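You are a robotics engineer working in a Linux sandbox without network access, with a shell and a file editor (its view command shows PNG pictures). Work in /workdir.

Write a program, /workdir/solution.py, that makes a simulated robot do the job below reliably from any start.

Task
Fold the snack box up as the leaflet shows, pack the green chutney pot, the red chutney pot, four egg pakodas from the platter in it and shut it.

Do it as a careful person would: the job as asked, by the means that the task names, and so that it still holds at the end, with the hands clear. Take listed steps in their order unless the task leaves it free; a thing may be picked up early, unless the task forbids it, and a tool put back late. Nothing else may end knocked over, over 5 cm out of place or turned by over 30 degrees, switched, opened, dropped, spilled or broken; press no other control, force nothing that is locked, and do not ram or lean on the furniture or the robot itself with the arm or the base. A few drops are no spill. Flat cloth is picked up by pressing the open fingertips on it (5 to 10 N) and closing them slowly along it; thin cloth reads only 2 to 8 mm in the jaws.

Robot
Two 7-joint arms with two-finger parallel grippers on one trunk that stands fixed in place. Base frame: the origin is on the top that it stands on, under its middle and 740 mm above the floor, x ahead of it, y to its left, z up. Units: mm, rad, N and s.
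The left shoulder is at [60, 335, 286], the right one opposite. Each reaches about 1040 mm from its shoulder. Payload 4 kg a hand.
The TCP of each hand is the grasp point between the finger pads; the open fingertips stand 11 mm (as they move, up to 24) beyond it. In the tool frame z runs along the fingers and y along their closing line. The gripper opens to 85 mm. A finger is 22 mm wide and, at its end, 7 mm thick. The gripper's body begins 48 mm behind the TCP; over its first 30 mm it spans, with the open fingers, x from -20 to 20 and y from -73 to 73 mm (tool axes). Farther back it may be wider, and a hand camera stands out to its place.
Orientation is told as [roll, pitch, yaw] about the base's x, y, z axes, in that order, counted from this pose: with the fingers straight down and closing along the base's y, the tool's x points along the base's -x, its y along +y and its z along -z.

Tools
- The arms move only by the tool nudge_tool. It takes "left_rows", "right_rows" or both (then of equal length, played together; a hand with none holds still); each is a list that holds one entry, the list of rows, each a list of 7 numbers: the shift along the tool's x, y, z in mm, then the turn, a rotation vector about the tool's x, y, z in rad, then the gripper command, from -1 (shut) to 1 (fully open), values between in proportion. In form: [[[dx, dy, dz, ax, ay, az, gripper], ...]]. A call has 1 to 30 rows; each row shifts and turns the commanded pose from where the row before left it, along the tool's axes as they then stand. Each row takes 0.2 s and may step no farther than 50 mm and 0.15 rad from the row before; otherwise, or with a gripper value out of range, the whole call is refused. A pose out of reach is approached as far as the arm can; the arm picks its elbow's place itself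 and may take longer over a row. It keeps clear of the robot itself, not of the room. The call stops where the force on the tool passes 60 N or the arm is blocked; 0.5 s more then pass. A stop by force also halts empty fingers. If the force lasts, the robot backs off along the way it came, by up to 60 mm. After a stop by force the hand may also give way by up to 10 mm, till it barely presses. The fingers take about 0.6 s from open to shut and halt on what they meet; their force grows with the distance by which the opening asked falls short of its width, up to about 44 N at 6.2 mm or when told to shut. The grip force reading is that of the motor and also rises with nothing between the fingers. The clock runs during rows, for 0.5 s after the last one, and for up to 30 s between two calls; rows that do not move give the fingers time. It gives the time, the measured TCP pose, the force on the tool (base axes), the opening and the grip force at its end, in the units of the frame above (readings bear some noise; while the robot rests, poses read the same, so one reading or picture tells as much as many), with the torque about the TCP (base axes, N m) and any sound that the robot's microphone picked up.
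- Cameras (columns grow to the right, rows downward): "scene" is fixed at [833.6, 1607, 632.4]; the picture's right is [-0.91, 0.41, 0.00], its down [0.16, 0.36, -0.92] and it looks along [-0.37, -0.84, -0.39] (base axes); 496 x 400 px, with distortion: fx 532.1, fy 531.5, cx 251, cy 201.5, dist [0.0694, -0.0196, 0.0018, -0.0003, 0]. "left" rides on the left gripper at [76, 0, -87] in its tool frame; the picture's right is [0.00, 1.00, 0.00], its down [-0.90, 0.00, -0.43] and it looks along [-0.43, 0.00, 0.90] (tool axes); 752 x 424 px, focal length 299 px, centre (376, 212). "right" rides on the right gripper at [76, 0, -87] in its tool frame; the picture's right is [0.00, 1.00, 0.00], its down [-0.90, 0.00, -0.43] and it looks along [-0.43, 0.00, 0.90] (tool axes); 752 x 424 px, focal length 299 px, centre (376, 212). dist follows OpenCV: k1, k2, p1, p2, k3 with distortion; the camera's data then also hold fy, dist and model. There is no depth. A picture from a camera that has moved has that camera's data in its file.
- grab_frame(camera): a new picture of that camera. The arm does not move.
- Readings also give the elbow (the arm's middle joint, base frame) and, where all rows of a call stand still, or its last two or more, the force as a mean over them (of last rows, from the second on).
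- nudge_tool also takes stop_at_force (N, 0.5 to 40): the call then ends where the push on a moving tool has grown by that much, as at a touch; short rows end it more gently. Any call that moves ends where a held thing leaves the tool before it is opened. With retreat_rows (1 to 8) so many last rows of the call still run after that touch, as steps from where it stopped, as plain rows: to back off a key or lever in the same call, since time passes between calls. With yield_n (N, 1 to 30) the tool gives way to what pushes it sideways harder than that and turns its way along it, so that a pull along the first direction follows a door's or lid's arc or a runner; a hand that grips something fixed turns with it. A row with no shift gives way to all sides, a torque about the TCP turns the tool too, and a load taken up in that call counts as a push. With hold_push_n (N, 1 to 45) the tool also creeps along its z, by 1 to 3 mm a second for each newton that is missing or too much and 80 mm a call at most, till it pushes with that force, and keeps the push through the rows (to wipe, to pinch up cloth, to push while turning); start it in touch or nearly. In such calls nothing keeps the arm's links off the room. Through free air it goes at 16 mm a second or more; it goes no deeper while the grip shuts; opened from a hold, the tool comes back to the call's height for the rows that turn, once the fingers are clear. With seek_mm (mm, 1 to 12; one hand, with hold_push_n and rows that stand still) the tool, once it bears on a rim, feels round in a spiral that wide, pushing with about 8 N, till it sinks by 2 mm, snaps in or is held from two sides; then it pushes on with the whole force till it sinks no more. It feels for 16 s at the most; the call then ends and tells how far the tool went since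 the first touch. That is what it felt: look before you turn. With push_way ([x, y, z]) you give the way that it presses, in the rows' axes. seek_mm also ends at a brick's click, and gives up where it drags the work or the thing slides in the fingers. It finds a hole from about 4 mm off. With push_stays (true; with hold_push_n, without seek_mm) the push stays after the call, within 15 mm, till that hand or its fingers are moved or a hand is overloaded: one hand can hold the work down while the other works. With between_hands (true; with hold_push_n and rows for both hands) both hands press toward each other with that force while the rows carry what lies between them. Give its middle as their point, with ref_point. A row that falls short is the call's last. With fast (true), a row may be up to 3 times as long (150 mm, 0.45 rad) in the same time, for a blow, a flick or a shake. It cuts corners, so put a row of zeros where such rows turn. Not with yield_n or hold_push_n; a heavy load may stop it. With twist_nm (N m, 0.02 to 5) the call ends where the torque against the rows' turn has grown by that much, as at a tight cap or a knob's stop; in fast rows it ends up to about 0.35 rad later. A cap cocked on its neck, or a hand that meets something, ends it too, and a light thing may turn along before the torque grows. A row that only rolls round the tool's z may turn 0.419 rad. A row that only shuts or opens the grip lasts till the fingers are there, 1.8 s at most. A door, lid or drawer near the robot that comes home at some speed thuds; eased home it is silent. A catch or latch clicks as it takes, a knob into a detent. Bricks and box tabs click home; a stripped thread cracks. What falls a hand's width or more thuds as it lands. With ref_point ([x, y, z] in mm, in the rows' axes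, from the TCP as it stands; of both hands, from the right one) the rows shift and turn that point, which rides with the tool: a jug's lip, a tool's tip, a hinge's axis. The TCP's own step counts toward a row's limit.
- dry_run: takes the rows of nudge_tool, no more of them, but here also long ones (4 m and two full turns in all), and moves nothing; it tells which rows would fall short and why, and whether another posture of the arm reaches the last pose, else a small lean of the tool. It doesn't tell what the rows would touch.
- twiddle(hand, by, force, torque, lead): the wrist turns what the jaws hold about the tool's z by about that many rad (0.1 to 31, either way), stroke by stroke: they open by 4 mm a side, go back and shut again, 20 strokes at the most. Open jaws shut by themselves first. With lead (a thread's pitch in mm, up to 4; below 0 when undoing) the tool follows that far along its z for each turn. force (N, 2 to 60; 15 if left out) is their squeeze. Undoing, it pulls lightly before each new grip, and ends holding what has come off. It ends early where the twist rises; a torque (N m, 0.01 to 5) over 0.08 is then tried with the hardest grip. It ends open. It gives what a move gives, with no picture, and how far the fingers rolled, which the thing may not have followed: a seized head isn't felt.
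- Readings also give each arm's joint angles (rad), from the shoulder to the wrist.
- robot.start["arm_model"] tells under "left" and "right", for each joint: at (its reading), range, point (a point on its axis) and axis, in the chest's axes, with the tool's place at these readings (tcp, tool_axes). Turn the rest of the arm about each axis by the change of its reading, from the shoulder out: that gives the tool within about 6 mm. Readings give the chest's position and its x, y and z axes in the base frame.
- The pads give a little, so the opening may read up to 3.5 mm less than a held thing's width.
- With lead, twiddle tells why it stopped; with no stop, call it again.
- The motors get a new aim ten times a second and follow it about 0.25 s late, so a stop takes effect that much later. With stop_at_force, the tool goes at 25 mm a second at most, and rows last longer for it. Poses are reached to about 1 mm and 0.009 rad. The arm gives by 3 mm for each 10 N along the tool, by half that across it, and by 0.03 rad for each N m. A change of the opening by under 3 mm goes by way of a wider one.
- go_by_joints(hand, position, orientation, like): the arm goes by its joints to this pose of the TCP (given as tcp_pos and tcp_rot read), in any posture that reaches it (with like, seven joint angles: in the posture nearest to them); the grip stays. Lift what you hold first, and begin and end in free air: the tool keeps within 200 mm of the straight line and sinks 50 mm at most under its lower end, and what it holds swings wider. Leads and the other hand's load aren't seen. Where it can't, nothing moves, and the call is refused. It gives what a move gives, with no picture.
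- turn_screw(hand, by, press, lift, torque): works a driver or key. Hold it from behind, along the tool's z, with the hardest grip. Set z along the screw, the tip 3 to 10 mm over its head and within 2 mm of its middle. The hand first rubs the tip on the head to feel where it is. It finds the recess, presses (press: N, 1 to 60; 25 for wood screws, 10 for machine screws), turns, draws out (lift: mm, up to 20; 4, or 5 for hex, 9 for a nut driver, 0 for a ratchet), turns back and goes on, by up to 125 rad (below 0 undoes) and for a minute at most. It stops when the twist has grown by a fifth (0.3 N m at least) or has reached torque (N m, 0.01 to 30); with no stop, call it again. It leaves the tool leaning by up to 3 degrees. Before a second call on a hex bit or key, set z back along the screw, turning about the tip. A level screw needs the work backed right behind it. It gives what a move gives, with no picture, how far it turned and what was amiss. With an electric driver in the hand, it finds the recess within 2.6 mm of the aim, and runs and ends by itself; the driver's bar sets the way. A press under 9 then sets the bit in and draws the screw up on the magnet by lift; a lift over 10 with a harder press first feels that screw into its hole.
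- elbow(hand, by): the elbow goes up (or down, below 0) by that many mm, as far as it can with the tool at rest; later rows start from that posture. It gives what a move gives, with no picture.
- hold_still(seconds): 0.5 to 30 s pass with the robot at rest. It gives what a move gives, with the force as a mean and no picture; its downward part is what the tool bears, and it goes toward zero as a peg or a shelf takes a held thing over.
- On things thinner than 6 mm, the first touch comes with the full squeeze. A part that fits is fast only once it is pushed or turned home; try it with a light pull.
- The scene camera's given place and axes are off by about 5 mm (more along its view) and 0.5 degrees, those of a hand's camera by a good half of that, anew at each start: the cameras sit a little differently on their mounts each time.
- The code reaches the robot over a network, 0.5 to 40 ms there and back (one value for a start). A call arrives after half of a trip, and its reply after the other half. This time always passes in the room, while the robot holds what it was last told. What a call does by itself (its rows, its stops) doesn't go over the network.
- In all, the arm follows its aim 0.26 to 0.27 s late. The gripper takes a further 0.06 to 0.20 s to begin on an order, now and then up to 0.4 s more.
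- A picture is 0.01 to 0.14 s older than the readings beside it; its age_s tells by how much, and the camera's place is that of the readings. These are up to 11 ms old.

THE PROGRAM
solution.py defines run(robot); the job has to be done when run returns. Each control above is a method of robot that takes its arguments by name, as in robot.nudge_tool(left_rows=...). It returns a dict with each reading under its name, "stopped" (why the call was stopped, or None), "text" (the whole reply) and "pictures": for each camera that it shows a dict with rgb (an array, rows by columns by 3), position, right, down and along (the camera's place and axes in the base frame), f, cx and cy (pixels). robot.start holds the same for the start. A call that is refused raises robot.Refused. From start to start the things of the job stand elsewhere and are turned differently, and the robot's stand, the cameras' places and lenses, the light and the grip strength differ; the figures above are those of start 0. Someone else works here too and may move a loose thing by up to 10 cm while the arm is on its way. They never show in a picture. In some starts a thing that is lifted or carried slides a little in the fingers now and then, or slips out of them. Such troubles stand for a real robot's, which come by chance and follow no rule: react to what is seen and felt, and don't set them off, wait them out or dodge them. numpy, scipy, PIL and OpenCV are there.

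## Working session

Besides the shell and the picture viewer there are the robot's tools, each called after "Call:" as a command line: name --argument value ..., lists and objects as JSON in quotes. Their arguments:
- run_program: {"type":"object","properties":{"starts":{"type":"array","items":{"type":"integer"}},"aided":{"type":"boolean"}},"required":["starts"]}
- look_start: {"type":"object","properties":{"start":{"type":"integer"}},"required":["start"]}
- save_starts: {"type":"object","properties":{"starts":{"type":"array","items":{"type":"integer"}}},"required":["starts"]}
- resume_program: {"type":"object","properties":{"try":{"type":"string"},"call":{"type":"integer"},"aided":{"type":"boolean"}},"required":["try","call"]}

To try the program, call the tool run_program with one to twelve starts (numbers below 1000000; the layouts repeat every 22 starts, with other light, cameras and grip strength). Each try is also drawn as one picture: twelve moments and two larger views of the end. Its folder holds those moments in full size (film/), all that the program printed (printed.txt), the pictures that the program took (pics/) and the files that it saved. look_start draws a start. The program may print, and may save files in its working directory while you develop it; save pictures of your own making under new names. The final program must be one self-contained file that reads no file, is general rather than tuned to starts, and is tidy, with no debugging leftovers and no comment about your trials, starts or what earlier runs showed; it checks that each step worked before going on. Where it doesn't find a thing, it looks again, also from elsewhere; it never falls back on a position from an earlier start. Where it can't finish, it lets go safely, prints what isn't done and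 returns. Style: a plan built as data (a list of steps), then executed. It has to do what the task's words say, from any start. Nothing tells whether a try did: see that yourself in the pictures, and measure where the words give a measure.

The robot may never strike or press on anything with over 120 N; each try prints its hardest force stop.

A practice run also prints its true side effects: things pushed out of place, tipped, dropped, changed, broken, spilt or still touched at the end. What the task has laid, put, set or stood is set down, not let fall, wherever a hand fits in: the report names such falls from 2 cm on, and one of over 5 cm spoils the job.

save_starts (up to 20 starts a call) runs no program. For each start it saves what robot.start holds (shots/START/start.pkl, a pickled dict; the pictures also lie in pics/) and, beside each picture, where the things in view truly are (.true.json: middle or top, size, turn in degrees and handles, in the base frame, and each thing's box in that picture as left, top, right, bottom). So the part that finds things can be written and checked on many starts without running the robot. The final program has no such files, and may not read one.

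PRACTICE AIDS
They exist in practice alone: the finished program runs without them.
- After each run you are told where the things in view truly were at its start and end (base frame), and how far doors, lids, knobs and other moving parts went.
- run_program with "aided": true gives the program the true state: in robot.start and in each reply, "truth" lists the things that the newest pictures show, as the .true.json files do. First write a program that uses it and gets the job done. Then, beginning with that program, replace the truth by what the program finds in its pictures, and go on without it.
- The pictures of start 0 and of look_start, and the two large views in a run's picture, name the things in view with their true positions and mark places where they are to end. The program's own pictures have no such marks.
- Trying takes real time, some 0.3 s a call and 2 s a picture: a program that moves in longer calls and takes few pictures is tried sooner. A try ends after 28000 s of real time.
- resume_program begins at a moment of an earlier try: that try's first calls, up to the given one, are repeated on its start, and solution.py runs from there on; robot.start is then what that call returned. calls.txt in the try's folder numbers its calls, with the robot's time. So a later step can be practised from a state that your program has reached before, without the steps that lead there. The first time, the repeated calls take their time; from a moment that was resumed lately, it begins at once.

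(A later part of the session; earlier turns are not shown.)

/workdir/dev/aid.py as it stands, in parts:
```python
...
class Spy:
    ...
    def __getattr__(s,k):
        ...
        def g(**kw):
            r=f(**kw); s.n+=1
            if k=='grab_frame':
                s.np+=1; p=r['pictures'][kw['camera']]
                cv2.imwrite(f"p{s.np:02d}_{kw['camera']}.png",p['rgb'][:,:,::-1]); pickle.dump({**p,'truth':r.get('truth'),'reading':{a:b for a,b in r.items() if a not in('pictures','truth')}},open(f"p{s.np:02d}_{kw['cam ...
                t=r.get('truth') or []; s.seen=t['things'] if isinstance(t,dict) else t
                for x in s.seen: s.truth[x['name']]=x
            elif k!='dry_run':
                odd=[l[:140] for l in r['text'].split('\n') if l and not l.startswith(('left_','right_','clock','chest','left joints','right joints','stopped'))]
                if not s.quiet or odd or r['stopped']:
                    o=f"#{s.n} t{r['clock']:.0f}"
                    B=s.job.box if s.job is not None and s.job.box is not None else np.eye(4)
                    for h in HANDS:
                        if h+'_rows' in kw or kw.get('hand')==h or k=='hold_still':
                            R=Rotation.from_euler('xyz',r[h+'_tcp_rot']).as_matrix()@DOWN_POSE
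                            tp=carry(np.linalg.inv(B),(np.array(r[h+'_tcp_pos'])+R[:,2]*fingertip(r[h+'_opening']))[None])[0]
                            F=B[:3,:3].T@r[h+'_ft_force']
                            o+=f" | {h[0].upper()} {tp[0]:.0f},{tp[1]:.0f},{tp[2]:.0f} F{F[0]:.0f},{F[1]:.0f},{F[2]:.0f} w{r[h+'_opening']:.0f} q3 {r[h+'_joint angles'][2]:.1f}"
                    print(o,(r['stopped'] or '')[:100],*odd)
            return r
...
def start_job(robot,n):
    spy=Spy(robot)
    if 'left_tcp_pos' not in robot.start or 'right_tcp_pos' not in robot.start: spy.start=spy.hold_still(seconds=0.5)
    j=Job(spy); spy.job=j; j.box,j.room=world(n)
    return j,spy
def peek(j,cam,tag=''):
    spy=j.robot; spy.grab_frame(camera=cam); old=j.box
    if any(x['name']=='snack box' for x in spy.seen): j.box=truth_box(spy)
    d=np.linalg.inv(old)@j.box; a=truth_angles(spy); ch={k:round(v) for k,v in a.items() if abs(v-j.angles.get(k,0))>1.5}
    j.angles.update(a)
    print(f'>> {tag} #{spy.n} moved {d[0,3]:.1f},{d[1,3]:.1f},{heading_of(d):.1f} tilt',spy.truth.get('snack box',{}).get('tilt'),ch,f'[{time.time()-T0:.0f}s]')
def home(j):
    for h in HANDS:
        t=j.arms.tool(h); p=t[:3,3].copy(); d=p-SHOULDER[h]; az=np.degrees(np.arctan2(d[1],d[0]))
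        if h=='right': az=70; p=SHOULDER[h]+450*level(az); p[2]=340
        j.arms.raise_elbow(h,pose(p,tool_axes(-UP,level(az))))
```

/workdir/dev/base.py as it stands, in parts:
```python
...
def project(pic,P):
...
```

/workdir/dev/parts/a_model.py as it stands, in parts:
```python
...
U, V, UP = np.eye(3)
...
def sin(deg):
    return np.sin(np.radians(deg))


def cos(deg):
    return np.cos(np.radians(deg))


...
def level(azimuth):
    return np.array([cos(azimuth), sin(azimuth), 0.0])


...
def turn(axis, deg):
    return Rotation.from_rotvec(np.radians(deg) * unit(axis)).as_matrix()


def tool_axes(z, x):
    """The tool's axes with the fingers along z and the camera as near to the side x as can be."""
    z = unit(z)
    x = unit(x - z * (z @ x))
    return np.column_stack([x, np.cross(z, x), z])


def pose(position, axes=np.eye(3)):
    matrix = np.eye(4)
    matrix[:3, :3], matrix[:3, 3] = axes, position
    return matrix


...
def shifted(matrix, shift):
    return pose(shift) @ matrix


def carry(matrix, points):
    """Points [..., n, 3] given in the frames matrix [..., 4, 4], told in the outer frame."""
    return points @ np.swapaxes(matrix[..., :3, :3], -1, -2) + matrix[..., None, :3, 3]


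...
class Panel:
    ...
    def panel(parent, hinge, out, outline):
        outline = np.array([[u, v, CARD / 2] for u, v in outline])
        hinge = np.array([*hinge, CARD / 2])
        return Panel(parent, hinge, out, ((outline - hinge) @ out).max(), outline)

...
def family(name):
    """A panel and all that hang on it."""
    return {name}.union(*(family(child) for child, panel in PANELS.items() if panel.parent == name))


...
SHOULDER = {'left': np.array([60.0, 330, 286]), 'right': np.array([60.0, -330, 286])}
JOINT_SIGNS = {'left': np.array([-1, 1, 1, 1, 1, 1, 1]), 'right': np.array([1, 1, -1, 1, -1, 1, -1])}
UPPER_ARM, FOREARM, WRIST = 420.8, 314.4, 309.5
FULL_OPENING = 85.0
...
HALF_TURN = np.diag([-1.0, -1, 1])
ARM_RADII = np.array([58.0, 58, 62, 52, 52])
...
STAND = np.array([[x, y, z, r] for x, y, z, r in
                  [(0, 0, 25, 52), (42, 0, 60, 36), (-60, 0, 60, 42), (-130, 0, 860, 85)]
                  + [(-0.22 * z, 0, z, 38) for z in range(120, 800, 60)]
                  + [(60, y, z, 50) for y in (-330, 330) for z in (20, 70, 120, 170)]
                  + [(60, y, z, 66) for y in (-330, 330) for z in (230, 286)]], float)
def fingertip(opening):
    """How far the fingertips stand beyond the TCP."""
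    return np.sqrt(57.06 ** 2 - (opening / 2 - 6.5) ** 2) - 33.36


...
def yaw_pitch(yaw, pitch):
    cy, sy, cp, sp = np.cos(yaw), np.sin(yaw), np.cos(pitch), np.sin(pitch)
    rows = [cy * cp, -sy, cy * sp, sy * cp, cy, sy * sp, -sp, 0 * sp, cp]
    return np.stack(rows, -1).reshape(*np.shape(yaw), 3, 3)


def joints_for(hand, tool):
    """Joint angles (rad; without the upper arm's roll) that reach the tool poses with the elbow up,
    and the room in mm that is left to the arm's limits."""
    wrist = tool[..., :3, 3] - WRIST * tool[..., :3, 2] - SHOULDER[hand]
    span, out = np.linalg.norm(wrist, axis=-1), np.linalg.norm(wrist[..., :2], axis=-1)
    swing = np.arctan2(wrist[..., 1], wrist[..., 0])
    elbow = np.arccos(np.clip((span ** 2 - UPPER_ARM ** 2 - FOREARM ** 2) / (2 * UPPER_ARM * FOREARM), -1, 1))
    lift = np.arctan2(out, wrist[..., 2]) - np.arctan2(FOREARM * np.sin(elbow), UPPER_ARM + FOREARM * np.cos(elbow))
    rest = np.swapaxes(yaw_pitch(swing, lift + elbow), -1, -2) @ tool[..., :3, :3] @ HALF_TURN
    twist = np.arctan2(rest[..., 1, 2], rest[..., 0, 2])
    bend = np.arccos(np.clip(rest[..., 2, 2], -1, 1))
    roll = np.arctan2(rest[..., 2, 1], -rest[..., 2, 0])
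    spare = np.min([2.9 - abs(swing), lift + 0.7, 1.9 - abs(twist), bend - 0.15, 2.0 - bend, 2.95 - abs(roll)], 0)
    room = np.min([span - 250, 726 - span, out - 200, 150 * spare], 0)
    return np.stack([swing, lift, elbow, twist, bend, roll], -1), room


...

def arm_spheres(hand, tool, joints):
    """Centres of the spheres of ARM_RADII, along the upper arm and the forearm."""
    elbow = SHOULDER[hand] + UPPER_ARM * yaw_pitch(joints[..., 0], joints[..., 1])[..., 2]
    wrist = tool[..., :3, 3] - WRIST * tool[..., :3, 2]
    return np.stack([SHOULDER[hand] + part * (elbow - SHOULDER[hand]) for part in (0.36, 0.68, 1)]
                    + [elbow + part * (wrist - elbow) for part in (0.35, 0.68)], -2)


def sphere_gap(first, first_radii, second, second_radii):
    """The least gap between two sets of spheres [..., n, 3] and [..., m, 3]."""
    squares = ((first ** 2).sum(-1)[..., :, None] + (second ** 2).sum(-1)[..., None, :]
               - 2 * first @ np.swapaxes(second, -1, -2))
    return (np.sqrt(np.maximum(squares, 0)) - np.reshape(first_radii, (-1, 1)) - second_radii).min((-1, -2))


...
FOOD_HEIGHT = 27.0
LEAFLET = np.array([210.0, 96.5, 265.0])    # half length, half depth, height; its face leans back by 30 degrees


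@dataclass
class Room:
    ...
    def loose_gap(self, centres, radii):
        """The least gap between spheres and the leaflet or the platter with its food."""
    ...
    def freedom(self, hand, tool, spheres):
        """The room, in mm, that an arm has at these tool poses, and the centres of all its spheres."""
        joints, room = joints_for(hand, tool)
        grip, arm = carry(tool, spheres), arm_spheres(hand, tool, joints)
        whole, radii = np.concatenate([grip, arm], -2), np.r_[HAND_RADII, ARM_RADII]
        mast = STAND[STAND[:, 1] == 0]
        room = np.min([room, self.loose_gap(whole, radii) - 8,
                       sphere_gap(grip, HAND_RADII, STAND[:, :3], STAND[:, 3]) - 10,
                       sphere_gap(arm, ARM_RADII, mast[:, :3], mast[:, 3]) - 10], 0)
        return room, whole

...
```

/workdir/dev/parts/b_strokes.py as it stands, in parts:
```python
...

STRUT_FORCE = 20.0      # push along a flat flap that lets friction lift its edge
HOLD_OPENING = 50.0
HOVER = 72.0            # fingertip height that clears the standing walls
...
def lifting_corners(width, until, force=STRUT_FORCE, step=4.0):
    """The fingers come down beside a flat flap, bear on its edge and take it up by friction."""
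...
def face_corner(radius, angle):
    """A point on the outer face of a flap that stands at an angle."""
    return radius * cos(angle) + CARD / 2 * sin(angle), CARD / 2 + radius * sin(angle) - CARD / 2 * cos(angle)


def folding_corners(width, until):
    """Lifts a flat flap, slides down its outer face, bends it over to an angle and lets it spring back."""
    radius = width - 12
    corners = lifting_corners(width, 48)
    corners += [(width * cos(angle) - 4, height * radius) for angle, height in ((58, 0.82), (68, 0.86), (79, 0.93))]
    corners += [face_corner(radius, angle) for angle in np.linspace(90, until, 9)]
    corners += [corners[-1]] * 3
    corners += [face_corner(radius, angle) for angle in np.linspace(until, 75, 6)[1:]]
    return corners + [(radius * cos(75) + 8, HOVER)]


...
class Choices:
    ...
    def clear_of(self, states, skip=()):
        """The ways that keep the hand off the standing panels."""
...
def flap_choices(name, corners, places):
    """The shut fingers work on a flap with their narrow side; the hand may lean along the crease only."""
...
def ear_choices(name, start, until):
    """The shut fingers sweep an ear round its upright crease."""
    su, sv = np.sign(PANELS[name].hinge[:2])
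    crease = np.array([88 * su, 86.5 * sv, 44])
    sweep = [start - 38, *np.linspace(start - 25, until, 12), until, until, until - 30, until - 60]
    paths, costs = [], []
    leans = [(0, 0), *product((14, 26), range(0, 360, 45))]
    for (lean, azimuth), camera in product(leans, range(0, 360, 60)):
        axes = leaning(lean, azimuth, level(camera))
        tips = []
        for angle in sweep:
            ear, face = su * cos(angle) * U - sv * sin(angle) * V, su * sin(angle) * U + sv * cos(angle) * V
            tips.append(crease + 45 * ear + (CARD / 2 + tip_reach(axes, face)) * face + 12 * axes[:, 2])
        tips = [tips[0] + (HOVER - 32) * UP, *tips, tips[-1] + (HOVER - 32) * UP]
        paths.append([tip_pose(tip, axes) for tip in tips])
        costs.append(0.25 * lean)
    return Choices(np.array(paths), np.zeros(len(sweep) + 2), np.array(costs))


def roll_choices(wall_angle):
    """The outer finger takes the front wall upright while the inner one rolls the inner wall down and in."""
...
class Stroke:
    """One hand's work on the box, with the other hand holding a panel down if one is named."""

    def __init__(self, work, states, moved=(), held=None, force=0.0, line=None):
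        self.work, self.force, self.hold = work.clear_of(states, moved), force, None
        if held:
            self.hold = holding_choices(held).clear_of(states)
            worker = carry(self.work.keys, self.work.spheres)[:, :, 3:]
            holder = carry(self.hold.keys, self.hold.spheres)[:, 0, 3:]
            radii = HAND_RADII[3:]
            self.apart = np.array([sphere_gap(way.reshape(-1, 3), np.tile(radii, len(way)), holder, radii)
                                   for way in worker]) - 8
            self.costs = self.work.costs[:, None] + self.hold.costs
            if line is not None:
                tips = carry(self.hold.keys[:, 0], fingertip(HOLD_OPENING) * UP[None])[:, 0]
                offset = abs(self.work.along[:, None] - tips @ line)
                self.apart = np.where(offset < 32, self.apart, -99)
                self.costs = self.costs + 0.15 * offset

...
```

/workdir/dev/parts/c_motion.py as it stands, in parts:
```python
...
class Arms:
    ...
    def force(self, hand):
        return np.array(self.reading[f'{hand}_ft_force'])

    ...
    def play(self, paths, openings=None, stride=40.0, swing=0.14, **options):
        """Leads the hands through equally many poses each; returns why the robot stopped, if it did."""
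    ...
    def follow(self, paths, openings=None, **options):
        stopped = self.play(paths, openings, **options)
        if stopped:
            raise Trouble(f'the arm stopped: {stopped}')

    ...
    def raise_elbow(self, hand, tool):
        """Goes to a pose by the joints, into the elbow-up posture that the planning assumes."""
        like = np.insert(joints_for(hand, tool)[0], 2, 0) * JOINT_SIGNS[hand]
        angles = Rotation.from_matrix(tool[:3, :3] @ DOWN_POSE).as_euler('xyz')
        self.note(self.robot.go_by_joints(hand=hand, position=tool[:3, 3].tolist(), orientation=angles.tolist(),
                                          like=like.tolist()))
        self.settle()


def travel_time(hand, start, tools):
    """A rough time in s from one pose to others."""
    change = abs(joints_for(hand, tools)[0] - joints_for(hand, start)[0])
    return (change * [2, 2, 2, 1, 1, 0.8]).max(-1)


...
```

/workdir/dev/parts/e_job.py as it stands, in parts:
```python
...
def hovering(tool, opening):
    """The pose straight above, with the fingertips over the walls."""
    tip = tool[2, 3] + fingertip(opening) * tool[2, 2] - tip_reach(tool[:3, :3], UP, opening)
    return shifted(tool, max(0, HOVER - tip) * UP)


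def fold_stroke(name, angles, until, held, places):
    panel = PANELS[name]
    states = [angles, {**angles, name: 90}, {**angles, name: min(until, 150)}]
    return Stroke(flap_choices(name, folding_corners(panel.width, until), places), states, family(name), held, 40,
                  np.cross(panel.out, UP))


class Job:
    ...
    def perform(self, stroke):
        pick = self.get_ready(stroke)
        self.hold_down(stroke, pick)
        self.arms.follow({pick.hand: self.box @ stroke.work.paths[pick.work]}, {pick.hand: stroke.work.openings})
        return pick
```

View /workdir/dev/sheet.png

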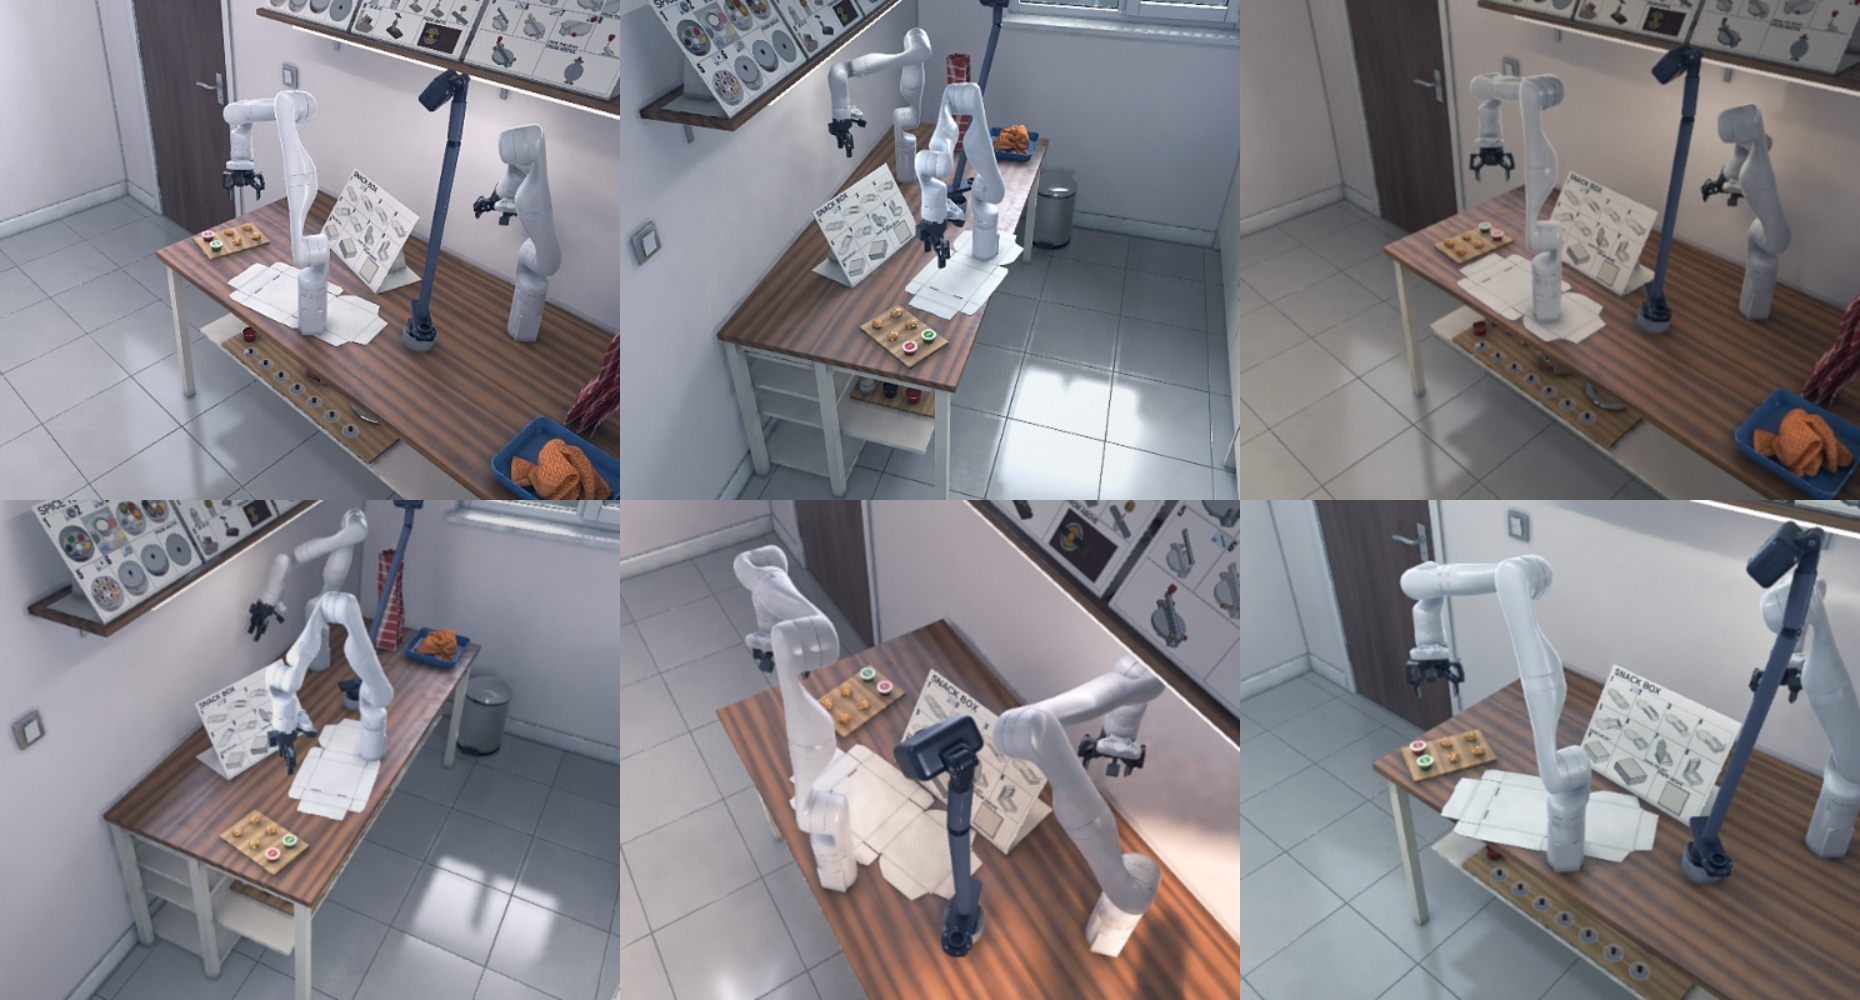

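```bash
cd /workdir; python3 - <<'E'
import pickle,sys
sys.path.insert(0,'dev')
from base import *
from scipy.optimize import least_squares
P={n:pickle.load(open(f'shots/{n}/start.pkl','rb'))['pictures']['scene'] for n in(11,55,50,3,15,42)}
def st(p): return np.round([(p[0]+p[1])/2**.5,(p[0]-p[1])/2**.5,p[2]])
def tri(obs,z=None):
    f=lambda x:np.concatenate([project(P[n],np.r_[x[:2],x[2] if z is None else z])-np.array(uv)/1.25 for n,uv in obs])
    r=least_squares(f,[500,200,300.]); return st(np.r_[r.x[:2],r.x[2] if z is None else z]),np.abs(r.fun).max().round(1)
print('shelf corner',tri([(11,(257,15)),(55,(107,136))]))
print('table',tri([(11,(156,249)),(55,(307,405))]), tri([(11,(319,188)),(55,(104,318))]))
print('t11',tri([(11,(156,249))],0),tri([(11,(480,495))],0),tri([(11,(319,188))],0),tri([(11,(618,332))],0))
print('t50',tri([(50,(958-620,386))],0),tri([(50,(1048-620,140))],0),tri([(50,(717-620,335))],0))
print('t15',tri([(15,(716-620,709-500))],0),tri([(15,(921-620,498))],0),tri([(15,(943-620,120))],0))
print('t3',tri([(3,(1373-1240,765-500))],0),tri([(3,(1760-1240,498))],0))
E
```

```text
shelf corner (array([1031.,  233.,  775.]), np.float64(0.1))
table (array([1013., -313.,   17.]), np.float64(0.0)) (array([981., 488.,  -4.]), np.float64(2.0))
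t11 (array([1038., -300.,    0.]), np.float64(0.0)) (array([-446., -329.,    0.]), np.float64(0.0)) (array([987., 505.,   0.]), np.float64(0.0)) (array([-384.,  498.,    0.]), np.float64(0.0))
t50 (array([ 947., -284.,    0.]), np.float64(0.0)) (array([-765., -278.,    0.]), np.float64(0.0)) (array([958., 516.,   0.]), np.float64(0.0))
t15 (array([ 971., -272.,    0.]), np.float64(0.0)) (array([ -84., -171.,    0.]), np.float64(0.0)) (array([962., 523.,   0.]), np.float64(0.0))
t3 (array([ 946., -283.,    0.]), np.float64(0.0)) (array([-259., -235.,    0.]), np.float64(0.0))
```

```bash
cd /workdir/dev; python3 - <<'E'
import re
p='parts/a_model.py'; s=open(p).read()
s=s.replace('''its face leans back by 30 degrees
''','''its face leans back by 30 degrees
HEADROOM = 745.0                            # shelves may hang this low on the leaflet's side of the table
''')
s=s.replace('''        room = np.min([room, self.loose_gap(whole, radii) - 8,
''','''        depth = carry(np.linalg.inv(self.leaflet), arm)[..., 1]
        overhead = np.maximum(HEADROOM - ARM_RADII - arm[..., 2], -200 - depth).min(-1)
        room = np.min([room, overhead, self.loose_gap(whole, radii) - 8,
''')
open(p,'w').write(s)
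p='parts/c_motion.py'; s=open(p).read()
s=s.replace('''        """Goes to a pose by the joints, into the elbow-up posture that the planning assumes."""
        like = np.insert(joints_for(hand, tool)[0], 2, 0) * JOINT_SIGNS[hand]
''','''        """Goes to a pose by the joints, into the elbow-up posture that the planning assumes. An upper arm that
        starts bent backward stays so, since it might meet a shelf on its way through the upright."""
        like = np.insert(joints_for(hand, tool)[0], 2, 0) * JOINT_SIGNS[hand]
        now = self.reading[f'{hand}_joint angles']
        if now[1] < 0:
            like[:3] = like[0] + np.copysign(np.pi, now[0]), -like[1], np.copysign(2.9, now[2])
''')
open(p,'w').write(s)
p='aid.py'; s=open(p).read()
s=s.replace("if h=='right': az=70; p=SHOULDER[h]+450*level(az); p[2]=340","""if h=='right':
            j.arms.follow({h:[shifted(t,[-40,40,330-p[2]])]}); az=75; p=SHOULDER[h]+500*level(az); p[2]=330""")
s=s.replace('''q3 {r[h+'_joint angles'][2]:.1f}"''','''q3 {r[h+'_joint angles'][2]:.1f} de{np.linalg.norm(arm_spheres(h,pose(r[h+'_tcp_pos'],R),joints_for(h,pose(r[h+'_tcp_pos'],R))[0])[2]-r[h+'_elbow']):.0f}"''')
open(p,'w').write(s)
E
cat > /workdir/solution.py <<'E'
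exec(open('/workdir/dev/aid.py').read())
def run(robot):
    j,spy=start_job(robot,8)
    home(j); peek(j,'scene')
    for w in('left wall','right wall'):
        p=j.perform(fold_stroke(w,j.angles,165,'floor',(-54,-27,0,27,54))); print(p); peek(j,p.hand,w)
E
```

```text
(no output)
```

Call:
run_program --starts '[8]' --aided true

```text
start 8: the program crashed; ended at 34 s after 10 calls; force stops 0; side effects: none; picture: runs/018_start8/film.png
truly, at the start (base frame, mm): snack box middle [266.0, 394.0, 2.0], turned 112.0 degrees; green chutney pot middle [663.0, 569.0, 26.0], turned -129.0 degrees; snack box inside top [264.0, 394.0, 3.0], turned 112.0 degrees; red chutney pot middle [614.0, 508.0, 26.0], turned -129.0 degrees; egg pakoda middle [490.0, 610.0, 25.0], turned 121.0 degrees; egg pakoda middle [598.0, 622.0, 25.0], turned -169.0 degrees; egg pakoda middle [540.0, 670.0, 25.0], turned 51.0 degrees; egg pakoda middle [549.0, 562.0, 25.0], turned -99.0 degrees; snack box right front ear middle [334.0, 542.0, 2.0], turned to -0.0 degrees (shut 90.0, open 0.0); platter middle [578.0, 588.0, 6.0], turned -129.0 degrees; snack box inner wall middle [431.0, 459.0, 2.0], turned to -0.0 degrees (shut 90.0, open 0.0); snack box wall top middle [403.0, 449.0, 2.0], turned to -0.0 degrees (shut 90.0, open 0.0); snack box front wall middle [376.0, 438.0, 2.0], turned to -0.0 degrees (shut 90.0, open 0.0); snack box right side middle [224.0, 499.0, 2.0], turned to 0.0 degrees (shut 90.0, open 0.0); snack box left front ear middle [416.0, 332.0, 2.0], turned to -0.0 degrees (shut 90.0, open 0.0); snack box leaflet middle [442.0, 99.0, 133.0], turned -145.0 degrees
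truly, at the end (base frame, mm): snack box middle [265.0, 399.0, 2.0], turned 112.0 degrees; green chutney pot middle [663.0, 569.0, 26.0], turned -129.0 degrees; snack box inside top [264.0, 398.0, 3.0], turned 112.0 degrees; red chutney pot middle [614.0, 508.0, 26.0], turned -129.0 degrees; egg pakoda middle [490.0, 610.0, 25.0], turned 121.0 degrees; egg pakoda middle [598.0, 622.0, 25.0], turned -169.0 degrees; egg pakoda middle [540.0, 670.0, 25.0], turned 51.0 degrees; egg pakoda middle [549.0, 562.0, 25.0], turned -99.0 degrees; snack box left side middle [300.0, 312.0, 27.0], turned to 75.0 degrees (shut 90.0, open 0.0); snack box right side middle [223.0, 504.0, 2.0], turned to 0.2 degrees (shut 90.0, open 0.0); snack box left back ear middle [194.0, 264.0, 26.0], turned to -10.2 degrees (shut 90.0, open 0.0); snack box back wall middle [156.0, 354.0, 2.0], turned to 0.1 degrees (shut 90.0, open 0.0); snack box right back ear middle [114.0, 459.0, 2.0], turned to 0.3 degrees (shut 90.0, open 0.0); snack box front wall middle [375.0, 443.0, 2.0], turned to 0.0 degrees (shut 90.0, open 0.0); snack box right front ear middle [332.0, 547.0, 2.0], turned to 0.0 degrees (shut 90.0, open 0.0); snack box left front ear middle [411.0, 351.0, 26.0], turned to -10.2 degrees (shut 90.0, open 0.0)
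truly, parts that move: snack box right front ear turns from 90 (shut) to 0 (open) degrees: -0 at the start, -0 to -0 on the way, 0 at the end; snack box inner wall turns from 90 (shut) to 0 (open) degrees: -0 at the start, -0 to -0 on the way, -0 at the end; snack box wall top turns from 90 (shut) to 0 (open) degrees: -0 at the start, -0 to -0 on the way, -0 at the end; snack box front wall turns from 90 (shut) to 0 (open) degrees: -0 at the start, -0 to -0 on the way, 0 at the end; snack box right side turns from 90 (shut) to 0 (open) degrees: 0 at the start, 0 to 0.2 on the way, 0.2 at the end; snack box left front ear turns from 90 (shut) to 0 (open) degrees: -0 at the start, -12.1 to -0 on the way, -10.2 at the end; snack box left back ear turns from 90 (shut) to 0 (open) degrees: 0 at the start, -12.1 to 0.1 on the way, -10.2 at the end; snack box left lid wing turns from 90 (shut) to 0 (open) degrees: 0 at the start, 0 to 0 on the way, 0 at the end
#1 t8 | L 242,137,232 F1,0,0 w85 q3 0.0 de4 
#2 t9 | R -176,-589,318 F-1,0,0 w85 q3 -1.1 de253 
#3 t18 | R -161,-195,319 F-0,-0,0 w85 q3 -2.7 de54 
>>  #4 moved -0.1,0.3,-0.4 tilt 0 {} [14s]
#5 t21 | L -26,50,78 F1,-0,0 w50 q3 0.1 de10 | R -27,-160,71 F0,1,0 w0 q3 -1.7 de237 
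#6 t23 | L -28,49,8 F-2,-7,44 w52 q3 0.1 de6 
#7 t30 | L -27,53,7 F-1,-0,44 w52 q3 0.1 de10 | R -27,-63,27 F-6,-11,11 w0 q3 -1.7 de154 
#8 t32 | L -27,53,7 F-1,-0,44 w52 q3 0.1 de10 | R -27,-116,72 F0,0,-0 w0 q3 -1.7 de203 
Pick(score=np.float64(11.7387342596514), room=np.float64(22.0), hand='right', work=np.int64(42), hold=np.int64(139))
>> left wall #9 moved 1.0,4.2,0.4 tilt 0 {'left back ear': -10, 'left wall': 75, 'left front ear': -10} [37s]
#10 t34 | L -28,47,34 F-0,-0,-0 w50 q3 0.1 de11 stopped in row 3 (left hand): the held thing left the tool; the commanded pose is now the measured o
Traceback (most recent call last):
  File "solution.py", line 6, in run
    p=j.perform(fold_stroke(w,j.angles,165,'floor',(-54,-27,0,27,54))); print(p); peek(j,p.hand,w)
  File "/tmp/built_1000.py", line 737, in perform
    pick = self.get_ready(stroke)
  File "/tmp/built_1000.py", line 721, in get_ready
    self.let_go()
    ~~~~~~~~~~~^^
  File "/tmp/built_1000.py", line 697, in let_go
    arms.follow({hand: [shifted(seat, 3 * UP), hovering(seat, HOLD_OPENING)]})
    ~~~~~~~~~~~^^^^^^^^^^^^^^^^^^^^^^^^^^^^^^^^^^^^^^^^^^^^^^^^^^^^^^^^^^^^^^^
  File "/tmp/built_1000.py", line 585, in follow
    raise Trouble(f'the arm stopped: {stopped}')
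<run_path>.Trouble: the arm stopped: stopped in row 3 (left hand): the held thing left the tool; the commanded pose is now the measured one
```

```bash
cd /workdir/dev; python3 - <<'E'
p='parts/a_model.py'; s=open(p).read()
a=s.index('def joints_for'); b=s.index('def sphere_gap')
s=s[:a]+'''def arm_plane(hand, swing, rise):
    """Axes with z from the shoulder to the wrist and the elbow toward -x."""
    return yaw_pitch(swing, np.pi / 2 - rise) @ turn(UP, ELBOW_SWIVEL[hand])


def elbow_angles(span):
    """The angles (rad) that the upper arm and the forearm make with the line from shoulder to wrist."""
    span = np.clip(span, 120, UPPER_ARM + FOREARM - 0.1)
    return (np.arccos((span ** 2 + UPPER_ARM ** 2 - FOREARM ** 2) / (2 * span * UPPER_ARM)),
            np.arccos((span ** 2 + FOREARM ** 2 - UPPER_ARM ** 2) / (2 * span * FOREARM)))


def posture_for(hand, tool):
    """The wrist's swing, rise and span from the shoulder and its three joint angles (rad, mm) at the tool poses,
    and the room in mm that is left to the arm's limits."""
    wrist = tool[..., :3, 3] - WRIST * tool[..., :3, 2] - SHOULDER[hand]
    span, out = np.linalg.norm(wrist, axis=-1), np.linalg.norm(wrist[..., :2], axis=-1)
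    swing, rise = np.arctan2(wrist[..., 1], wrist[..., 0]), np.arctan2(wrist[..., 2], out)
    forearm = arm_plane(hand, swing, rise) @ yaw_pitch(0 * span, elbow_angles(span)[1])
    rest = np.swapaxes(forearm, -1, -2) @ tool[..., :3, :3] @ HALF_TURN
    twist = np.arctan2(rest[..., 1, 2], rest[..., 0, 2])
    bend = np.arccos(np.clip(rest[..., 2, 2], -1, 1))
    roll = np.arctan2(rest[..., 2, 1], -rest[..., 2, 0])
    spare = np.min([2.9 - abs(swing), 2.5 - abs(twist), bend - 0.15, 2.0 - bend, 2.9 - abs(roll)], 0)
    room = np.min([span - 250, 726 - span, out - 200, 150 * spare], 0)
    return np.stack([swing, rise, span, twist, bend, roll], -1), room


def tool_for(hand, posture):
    swing, rise, span, twist, bend, roll = np.moveaxis(posture, -1, 0)
    plane = arm_plane(hand, swing, rise)
    forearm = plane @ yaw_pitch(0 * span, elbow_angles(span)[1])
    axes = forearm @ yaw_pitch(twist, bend) @ yaw_pitch(roll, 0 * roll) @ HALF_TURN
    tool = np.zeros((*np.shape(swing), 4, 4))
    tool[..., :3, :3], tool[..., 3, 3] = axes, 1
    tool[..., :3, 3] = SHOULDER[hand] + span[..., None] * plane[..., 2] + WRIST * axes[..., 2]
    return tool


def arm_spheres(hand, posture):
    """Centres of the spheres of ARM_RADII, along the upper arm and the forearm."""
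    plane, span = arm_plane(hand, posture[..., 0], posture[..., 1]), posture[..., 2:3]
    angle = elbow_angles(span)[0]
    elbow = UPPER_ARM * (np.cos(angle) * plane[..., 2] - np.sin(angle) * plane[..., 0])
    forearm = span * plane[..., 2] - elbow
    return SHOULDER[hand] + np.stack([0.36 * elbow, 0.68 * elbow, elbow, elbow + 0.35 * forearm,
                                      elbow + 0.68 * forearm], -2)


'''+s[b:]
s=s.replace("UPPER_ARM, FOREARM, WRIST =","ELBOW_SWIVEL = {'left': 0.0, 'right': 0.0}     # how far each arm keeps its elbow from the top\nUPPER_ARM, FOREARM, WRIST =")
s=s.replace("joints, room = joints_for(hand, tool)","posture, room = posture_for(hand, tool)").replace("arm_spheres(hand, tool, joints)","arm_spheres(hand, posture)")
s=s.replace("""        mast = STAND[STAND[:, 1] == 0]
""","").replace(""",
                       sphere_gap(arm, ARM_RADII, mast[:, :3], mast[:, 3]) - 10], 0)""","], 0)")
open(p,'w').write(s)
p='parts/c_motion.py'; s=open(p).read()
s=s.replace("""        like = np.insert(joints_for(hand, tool)[0], 2, 0) * JOINT_SIGNS[hand]
        now = self.reading[f'{hand}_joint angles']
        if now[1] < 0:
            like[:3] = like[0] + np.copysign(np.pi, now[0]), -like[1], np.copysign(2.9, now[2])
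""","""        now = self.reading[f'{hand}_joint angles']
        backward = now[1] < 0
        ELBOW_SWIVEL[hand] = 78.0 * np.sign(now[2]) * JOINT_SIGNS[hand][2] * -1 if backward else 0.0
        posture = posture_for(hand, tool)[0]
        elbow = arm_spheres(hand, posture)[2] - SHOULDER[hand]
        swing, lift = np.arctan2(elbow[1], elbow[0]), np.arccos(elbow[2] / UPPER_ARM)
        like = np.r_[swing, lift, 0, sum(elbow_angles(posture[2])), posture[3:]] * JOINT_SIGNS[hand]
        if backward:
            like[:3] = like[0] + np.copysign(np.pi, now[0]), -lift, np.copysign(1.75, now[2])
""").replace('joints_for','posture_for').replace("[2, 2, 2, 1, 1, 0.8]","[2, 2, 0.004, 1, 1, 0.8]")
open(p,'w').write(s)
p='aid.py'; s=open(p).read()
a=s.index(" q3 {r["); b=s.index('"',s.index("_elbow']):.0f}"))
s=s[:a]+''' de{np.linalg.norm(arm_spheres(h,posture_for(h,pose(r[h+'_tcp_pos'],R))[0])[2]-r[h+'_elbow']):.0f}'''+s[b:]
s=s.replace("            elif k!='dry_run':\n","            elif k!='dry_run':\n                pickle.dump({a:b for a,b in r.items() if a!='pictures'},open('log.pkl','ab'))\n")
s=s.replace("j=Job(spy);","ELBOW_SWIVEL['right']=-78. if spy.start['right_joint angles'][1]<0 and n%22 not in(1,4,9) else 0.\n    j=Job(spy);")
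open(p,'w').write(s)
E
cat > t3.py <<'E'
exec(open('/workdir/dev/lib.py').read())
for sw in (78,-78):
    ELBOW_SWIVEL['right']=sw
    t=pose([300,240,60],tool_axes(-UP,U)); q=posture_for('right',t)[0]; print(sw,arm_spheres('right',q)[2],q.round(2).tolist(),abs(tool_for('right',q)-t).max())
E
python3 t3.py
```

```text
78 [374.7 -65.3 375.6] [1.17, 0.13, 624.08, -1.32, 1.55, 1.81] 5.684341886080802e-14
-78 [ 29.4  80.  375.6] [1.17, 0.13, 624.08, 1.32, 1.55, 0.53] 5.684341886080802e-14
```

```bash
cd /workdir/dev; python3 - <<'E'
p='parts/b_strokes.py'; s=open(p).read()
s=s.replace("""    corners += [corners[-1]] * 3
    corners += [face_corner(radius, angle) for angle in np.linspace(until, 75, 6)[1:]]
""","""    corners += [face_corner(radius, angle) for angle in np.linspace(until, 75, 5)[1:]]
""")
s=s.replace("def __init__(self, work, states, moved=(), held=None, force=0.0, line=None):\n        self.work, self.force, self.hold = work.clear_of(states, moved), force, None",
"def __init__(self, work, states, moved=(), held=None, force=0.0, line=None, peak=None):\n        self.work, self.force, self.hold, self.peak = work.clear_of(states, moved), force, None, peak")
s=s.replace("12), until, until, until - 30","12), until - 30")
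s=s.replace("STRUT_FORCE = 20.0","STRUT_FORCE = 17.0")
open(p,'w').write(s)
p='parts/e_job.py'; s=open(p).read()
s=s.replace("np.cross(panel.out, UP))","np.cross(panel.out, UP), peak=-5)")
s=s.replace("arms.follow({hand: [shifted(seat, 3 * UP), hovering(seat, HOLD_OPENING)]})\n","arms.play({hand: [shifted(seat, 4 * UP)] * 2})\n            arms.follow({hand: [hovering(seat, HOLD_OPENING)]}, {hand: HOLD_OPENING + 6})\n")
a=s.index("        self.arms.follow({pick.hand: self.box @")
s=s[:a]+'''        hand, path, openings = pick.hand, self.box @ stroke.work.paths[pick.work], stroke.work.openings
        self.arms.follow({hand: path[:stroke.peak]}, {hand: openings[:stroke.peak]})
        if stroke.peak:
            self.push_home(hand)
            self.arms.follow({hand: path[stroke.peak:]}, {hand: openings[stroke.peak:]})
        return pick

    def push_home(self, hand):
        """Makes up for the arm's give, till the fingertip stands where it was sent."""
        arms, tip = self.arms, fingertip(0) * UP[None]
        wanted = carry(arms.aim[hand], tip)[0]
        for _ in range(3):
            missing = wanted - carry(arms.tool(hand), tip)[0]
            if np.linalg.norm(missing) < 1.8 or np.linalg.norm(arms.force(hand)) > 28:
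                break
            arms.follow({hand: [shifted(arms.aim[hand], 1.3 * missing)]})


def ear_stroke(name, angles, until):
    return Stroke(ear_choices(name, min(angles.get(name, 0), 40), until), [angles, {**angles, name: 90}], {name},
                  'floor', 15, peak=-3)


def front_wall_stroke(angles):
    work = flap_choices('front wall', [*lifting_corners(57.5, 90, 13, 5), (8, 58), (30, 58), (45, 58), (55, HOVER)],
                        (-50, -25, 0, 25, 50))
    return Stroke(work, [angles, {**angles, 'front wall': 90}], family('front wall'), 'floor', 35, np.cross(U, UP))


def roll_stroke(angles):
    return Stroke(roll_choices(angles['front wall']), [angles, {**angles, 'front wall': 90}], family('front wall'),
                  'floor', 25)
'''
open(p,'w').write(s)
E
cat > /workdir/solution.py <<'E'
exec(open('/workdir/dev/aid.py').read())
def run(robot):
    j,spy=start_job(robot,8)
    home(j); peek(j,'scene')
    for w in('left wall','right wall'):
        p=j.perform(fold_stroke(w,j.angles,153,'floor',(-54,-27,0,27,54))); peek(j,p.hand,w)
    for w in('left front ear','right front ear'):
        p=j.perform(ear_stroke(w,j.angles,140)); peek(j,p.hand,w)
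    p=j.perform(fold_stroke('inner wall',j.angles,165,'floor',(-20,0,20))); peek(j,p.hand,'inner')
E
```

```text
(no output)
```

Call:
run_program --starts '[8]' --aided true

```text
start 8: the program ran to its end; ended at 86 s after 41 calls; force stops 0; side effects: wj box is still touched; picture: runs/019_start8/film.png
truly, at the start (base frame, mm): snack box middle [266.0, 394.0, 2.0], turned 112.0 degrees; green chutney pot middle [663.0, 569.0, 26.0], turned -129.0 degrees; snack box inside top [264.0, 394.0, 3.0], turned 112.0 degrees; red chutney pot middle [614.0, 508.0, 26.0], turned -129.0 degrees; egg pakoda middle [490.0, 610.0, 25.0], turned 121.0 degrees; egg pakoda middle [598.0, 622.0, 25.0], turned -169.0 degrees; egg pakoda middle [540.0, 670.0, 25.0], turned 51.0 degrees; egg pakoda middle [549.0, 562.0, 25.0], turned -99.0 degrees; snack box right front ear middle [334.0, 542.0, 2.0], turned to -0.0 degrees (shut 90.0, open 0.0); platter middle [578.0, 588.0, 6.0], turned -129.0 degrees; snack box inner wall middle [431.0, 459.0, 2.0], turned to -0.0 degrees (shut 90.0, open 0.0); snack box wall top middle [403.0, 449.0, 2.0], turned to -0.0 degrees (shut 90.0, open 0.0); snack box front wall middle [376.0, 438.0, 2.0], turned to -0.0 degrees (shut 90.0, open 0.0); snack box right side middle [224.0, 499.0, 2.0], turned to 0.0 degrees (shut 90.0, open 0.0); snack box left front ear middle [416.0, 332.0, 2.0], turned to -0.0 degrees (shut 90.0, open 0.0); snack box leaflet middle [442.0, 99.0, 133.0], turned -145.0 degrees
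truly, at the end (base frame, mm): snack box middle [263.0, 390.0, 2.0], turned 111.0 degrees; green chutney pot middle [663.0, 569.0, 26.0], turned -129.0 degrees; snack box inside top [261.0, 389.0, 3.0], turned 111.0 degrees; red chutney pot middle [614.0, 508.0, 26.0], turned -129.0 degrees; egg pakoda middle [490.0, 610.0, 25.0], turned 121.0 degrees; egg pakoda middle [598.0, 622.0, 25.0], turned -169.0 degrees; egg pakoda middle [540.0, 670.0, 25.0], turned 51.0 degrees; egg pakoda middle [549.0, 562.0, 25.0], turned -99.0 degrees; snack box inner wall middle [407.0, 446.0, 29.0], turned to 76.4 degrees (shut 90.0, open 0.0); snack box left side middle [297.0, 302.0, 27.0], turned to 73.4 degrees (shut 90.0, open 0.0); snack box back wall middle [153.0, 347.0, 2.0], turned to 0.1 degrees (shut 90.0, open 0.0); snack box wall top middle [401.0, 443.0, 2.0], turned to 5.6 degrees (shut 90.0, open 0.0); snack box right side middle [228.0, 479.0, 26.0], turned to 69.1 degrees (shut 90.0, open 0.0); snack box front wall middle [373.0, 432.0, 2.0], turned to 0.5 degrees (shut 90.0, open 0.0); snack box right front ear middle [330.0, 491.0, 36.0], turned to 67.7 degrees (shut 90.0, open 0.0); snack box left front ear middle [380.0, 362.0, 35.0], turned to 67.1 degrees (shut 90.0, open 0.0)
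truly, parts that move: snack box right front ear turns from 90 (shut) to 0 (open) degrees: -0 at the start, -18.6 to 135.7 on the way, 67.7 at the end; snack box inner wall turns from 90 (shut) to 0 (open) degrees: -0 at the start, -0 to 152.3 on the way, 76.4 at the end; snack box wall top turns from 90 (shut) to 0 (open) degrees: -0 at the start, -0 to 13.8 on the way, 5.6 at the end; snack box front wall turns from 90 (shut) to 0 (open) degrees: -0 at the start, -0 to 0.5 on the way, 0.5 at the end; snack box right side turns from 90 (shut) to 0 (open) degrees: 0 at the start, 0 to 144 on the way, 69.1 at the end; snack box left front ear turns from 90 (shut) to 0 (open) degrees: -0 at the start, -34.7 to 135.4 on the way, 67.1 at the end; snack box left side turns from 90 (shut) to 0 (open) degrees: -0 at the start, -0 to 149.2 on the way, 73.4 at the end; snack box left back ear turns from 90 (shut) to 0 (open) degrees: 0 at the start, -34.6 to 0 on the way, -14.8 at the end
| L -0,52,8 F-3,-3,41 w52 de6 | R -0,-68,30 F-3,-5,5 w0 de46 
#8 t31 | L -0,52,8 F-3,-3,40 w52 de6 | R -0,-66,29 F-4,-8,8 w0 de48 
#9 t32 | L -0,52,8 F-2,-2,41 w52 de6 | R 0,-63,25 F-9,-13,14 w0 de48 
#10 t32 | L -0,52,8 F-2,-2,40 w52 de6 | R 0,-62,23 F-9,-13,14 w0 de42 
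#11 t34 | L -0,52,8 F-4,-2,39 w52 de6 | R -1,-117,74 F-1,2,-0 w0 de59 
>> left wall #12 moved 1.2,2.5,0.2 tilt 0 {'left back ear': -15, 'left wall': 78, 'left front ear': -15} [38s]
#13 t35 | L -2,48,11 F-0,0,1 w50 de6 stopped in row 2 (left hand): the held thing left the tool; the commanded pose is now the measured o
#14 t36 | L -1,48,78 F0,-1,0 w56 de15 
#15 t40 | L 0,157,74 F0,0,-1 w0 de59 | R -0,-50,75 F0,0,0 w50 de21 
#16 t42 | R 1,-50,5 F-3,-1,16 w51 de21 
#17 t48 | L -0,66,29 F0,2,5 w0 de54 | R 3,-55,5 F-1,-7,18 w51 de21 
#18 t49 | L 0,64,27 F-1,4,11 w0 de55 | R 3,-55,5 F-2,-7,17 w51 de21 
#19 t50 | L -0,62,24 F-3,7,16 w0 de57 | R 3,-55,5 F-3,-7,17 w51 de21 
#20 t52 | L -1,117,73 F-1,1,-1 w0 de48 | R 3,-55,5 F-2,-6,17 w51 de21 
>> right wall #21 moved 2.2,-6.9,-0.4 tilt 0 {'right front ear': -5, 'right wall': 74, 'right back ear': -5} [67s]
#22 t53 | R -2,-43,8 F-0,1,-0 w50 de21 stopped in row 2 (right hand): the held thing left the tool; the commanded pose is now the measured 
#23 t54 | R -2,-44,77 F1,1,0 w56 de23 
#24 t57 | L 103,-131,71 F1,-0,0 w0 de15 | R -27,-25,77 F-1,0,-0 w50 de84 
#25 t59 | R -27,-26,8 F1,1,6 w50 de88 
#26 t63 | L 62,-46,34 F0,0,1 w0 de14 | R -27,-25,8 F1,1,6 w50 de88 
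#27 t64 | L 109,-45,73 F1,0,0 w0 de16 | R -27,-25,8 F2,1,6 w50 de88 
>> left front ear #28 moved -0.3,0.6,0.4 tilt 0 {'left wall': 75, 'left front ear': 67} [94s]
#29 t66 | L 112,126,73 F0,-0,0 w0 de18 | R -27,-26,8 F1,1,6 w50 de88 
#30 t67 | R -27,-26,8 F1,1,8 w50 de88 
#31 t71 | L 60,49,32 F1,-1,0 w0 de16 | R -27,-26,8 F-0,1,7 w50 de88 
#32 t72 | L 109,45,73 F0,1,-0 w0 de25 | R -27,-26,8 F1,-0,7 w50 de88 
>> right front ear #33 moved -0.0,-0.1,-0.2 tilt 0 {'right front ear': 68} [123s]
#34 t73 | R -26,-26,13 F0,0,-0 w50 de84 
#35 t74 | R -27,-26,77 F-1,-0,1 w56 de79 
#36 t76 | L 220,-1,72 F0,0,-0 w0 de19 | R -27,0,76 F0,1,0 w50 de42 
#37 t77 | R -26,0,6 F-2,-1,14 w51 de49 
#38 t84 | L 129,-1,19 F1,-0,3 w0 de14 | R -30,2,6 F-7,-1,14 w51 de50 
#39 t85 | L 127,-0,12 F1,-1,2 w0 de15 | R -30,2,6 F-6,-1,14 w51 de50 
#40 t86 | L 181,0,71 F0,0,1 w0 de19 | R -30,2,6 F-5,-1,14 w51 de51 
>> inner #41 moved -7.4,0.5,-0.3 tilt 0 {'inner wall': 76, 'wall top': 6, 'right wall': 69, 'left wall': 73} [161s]
```

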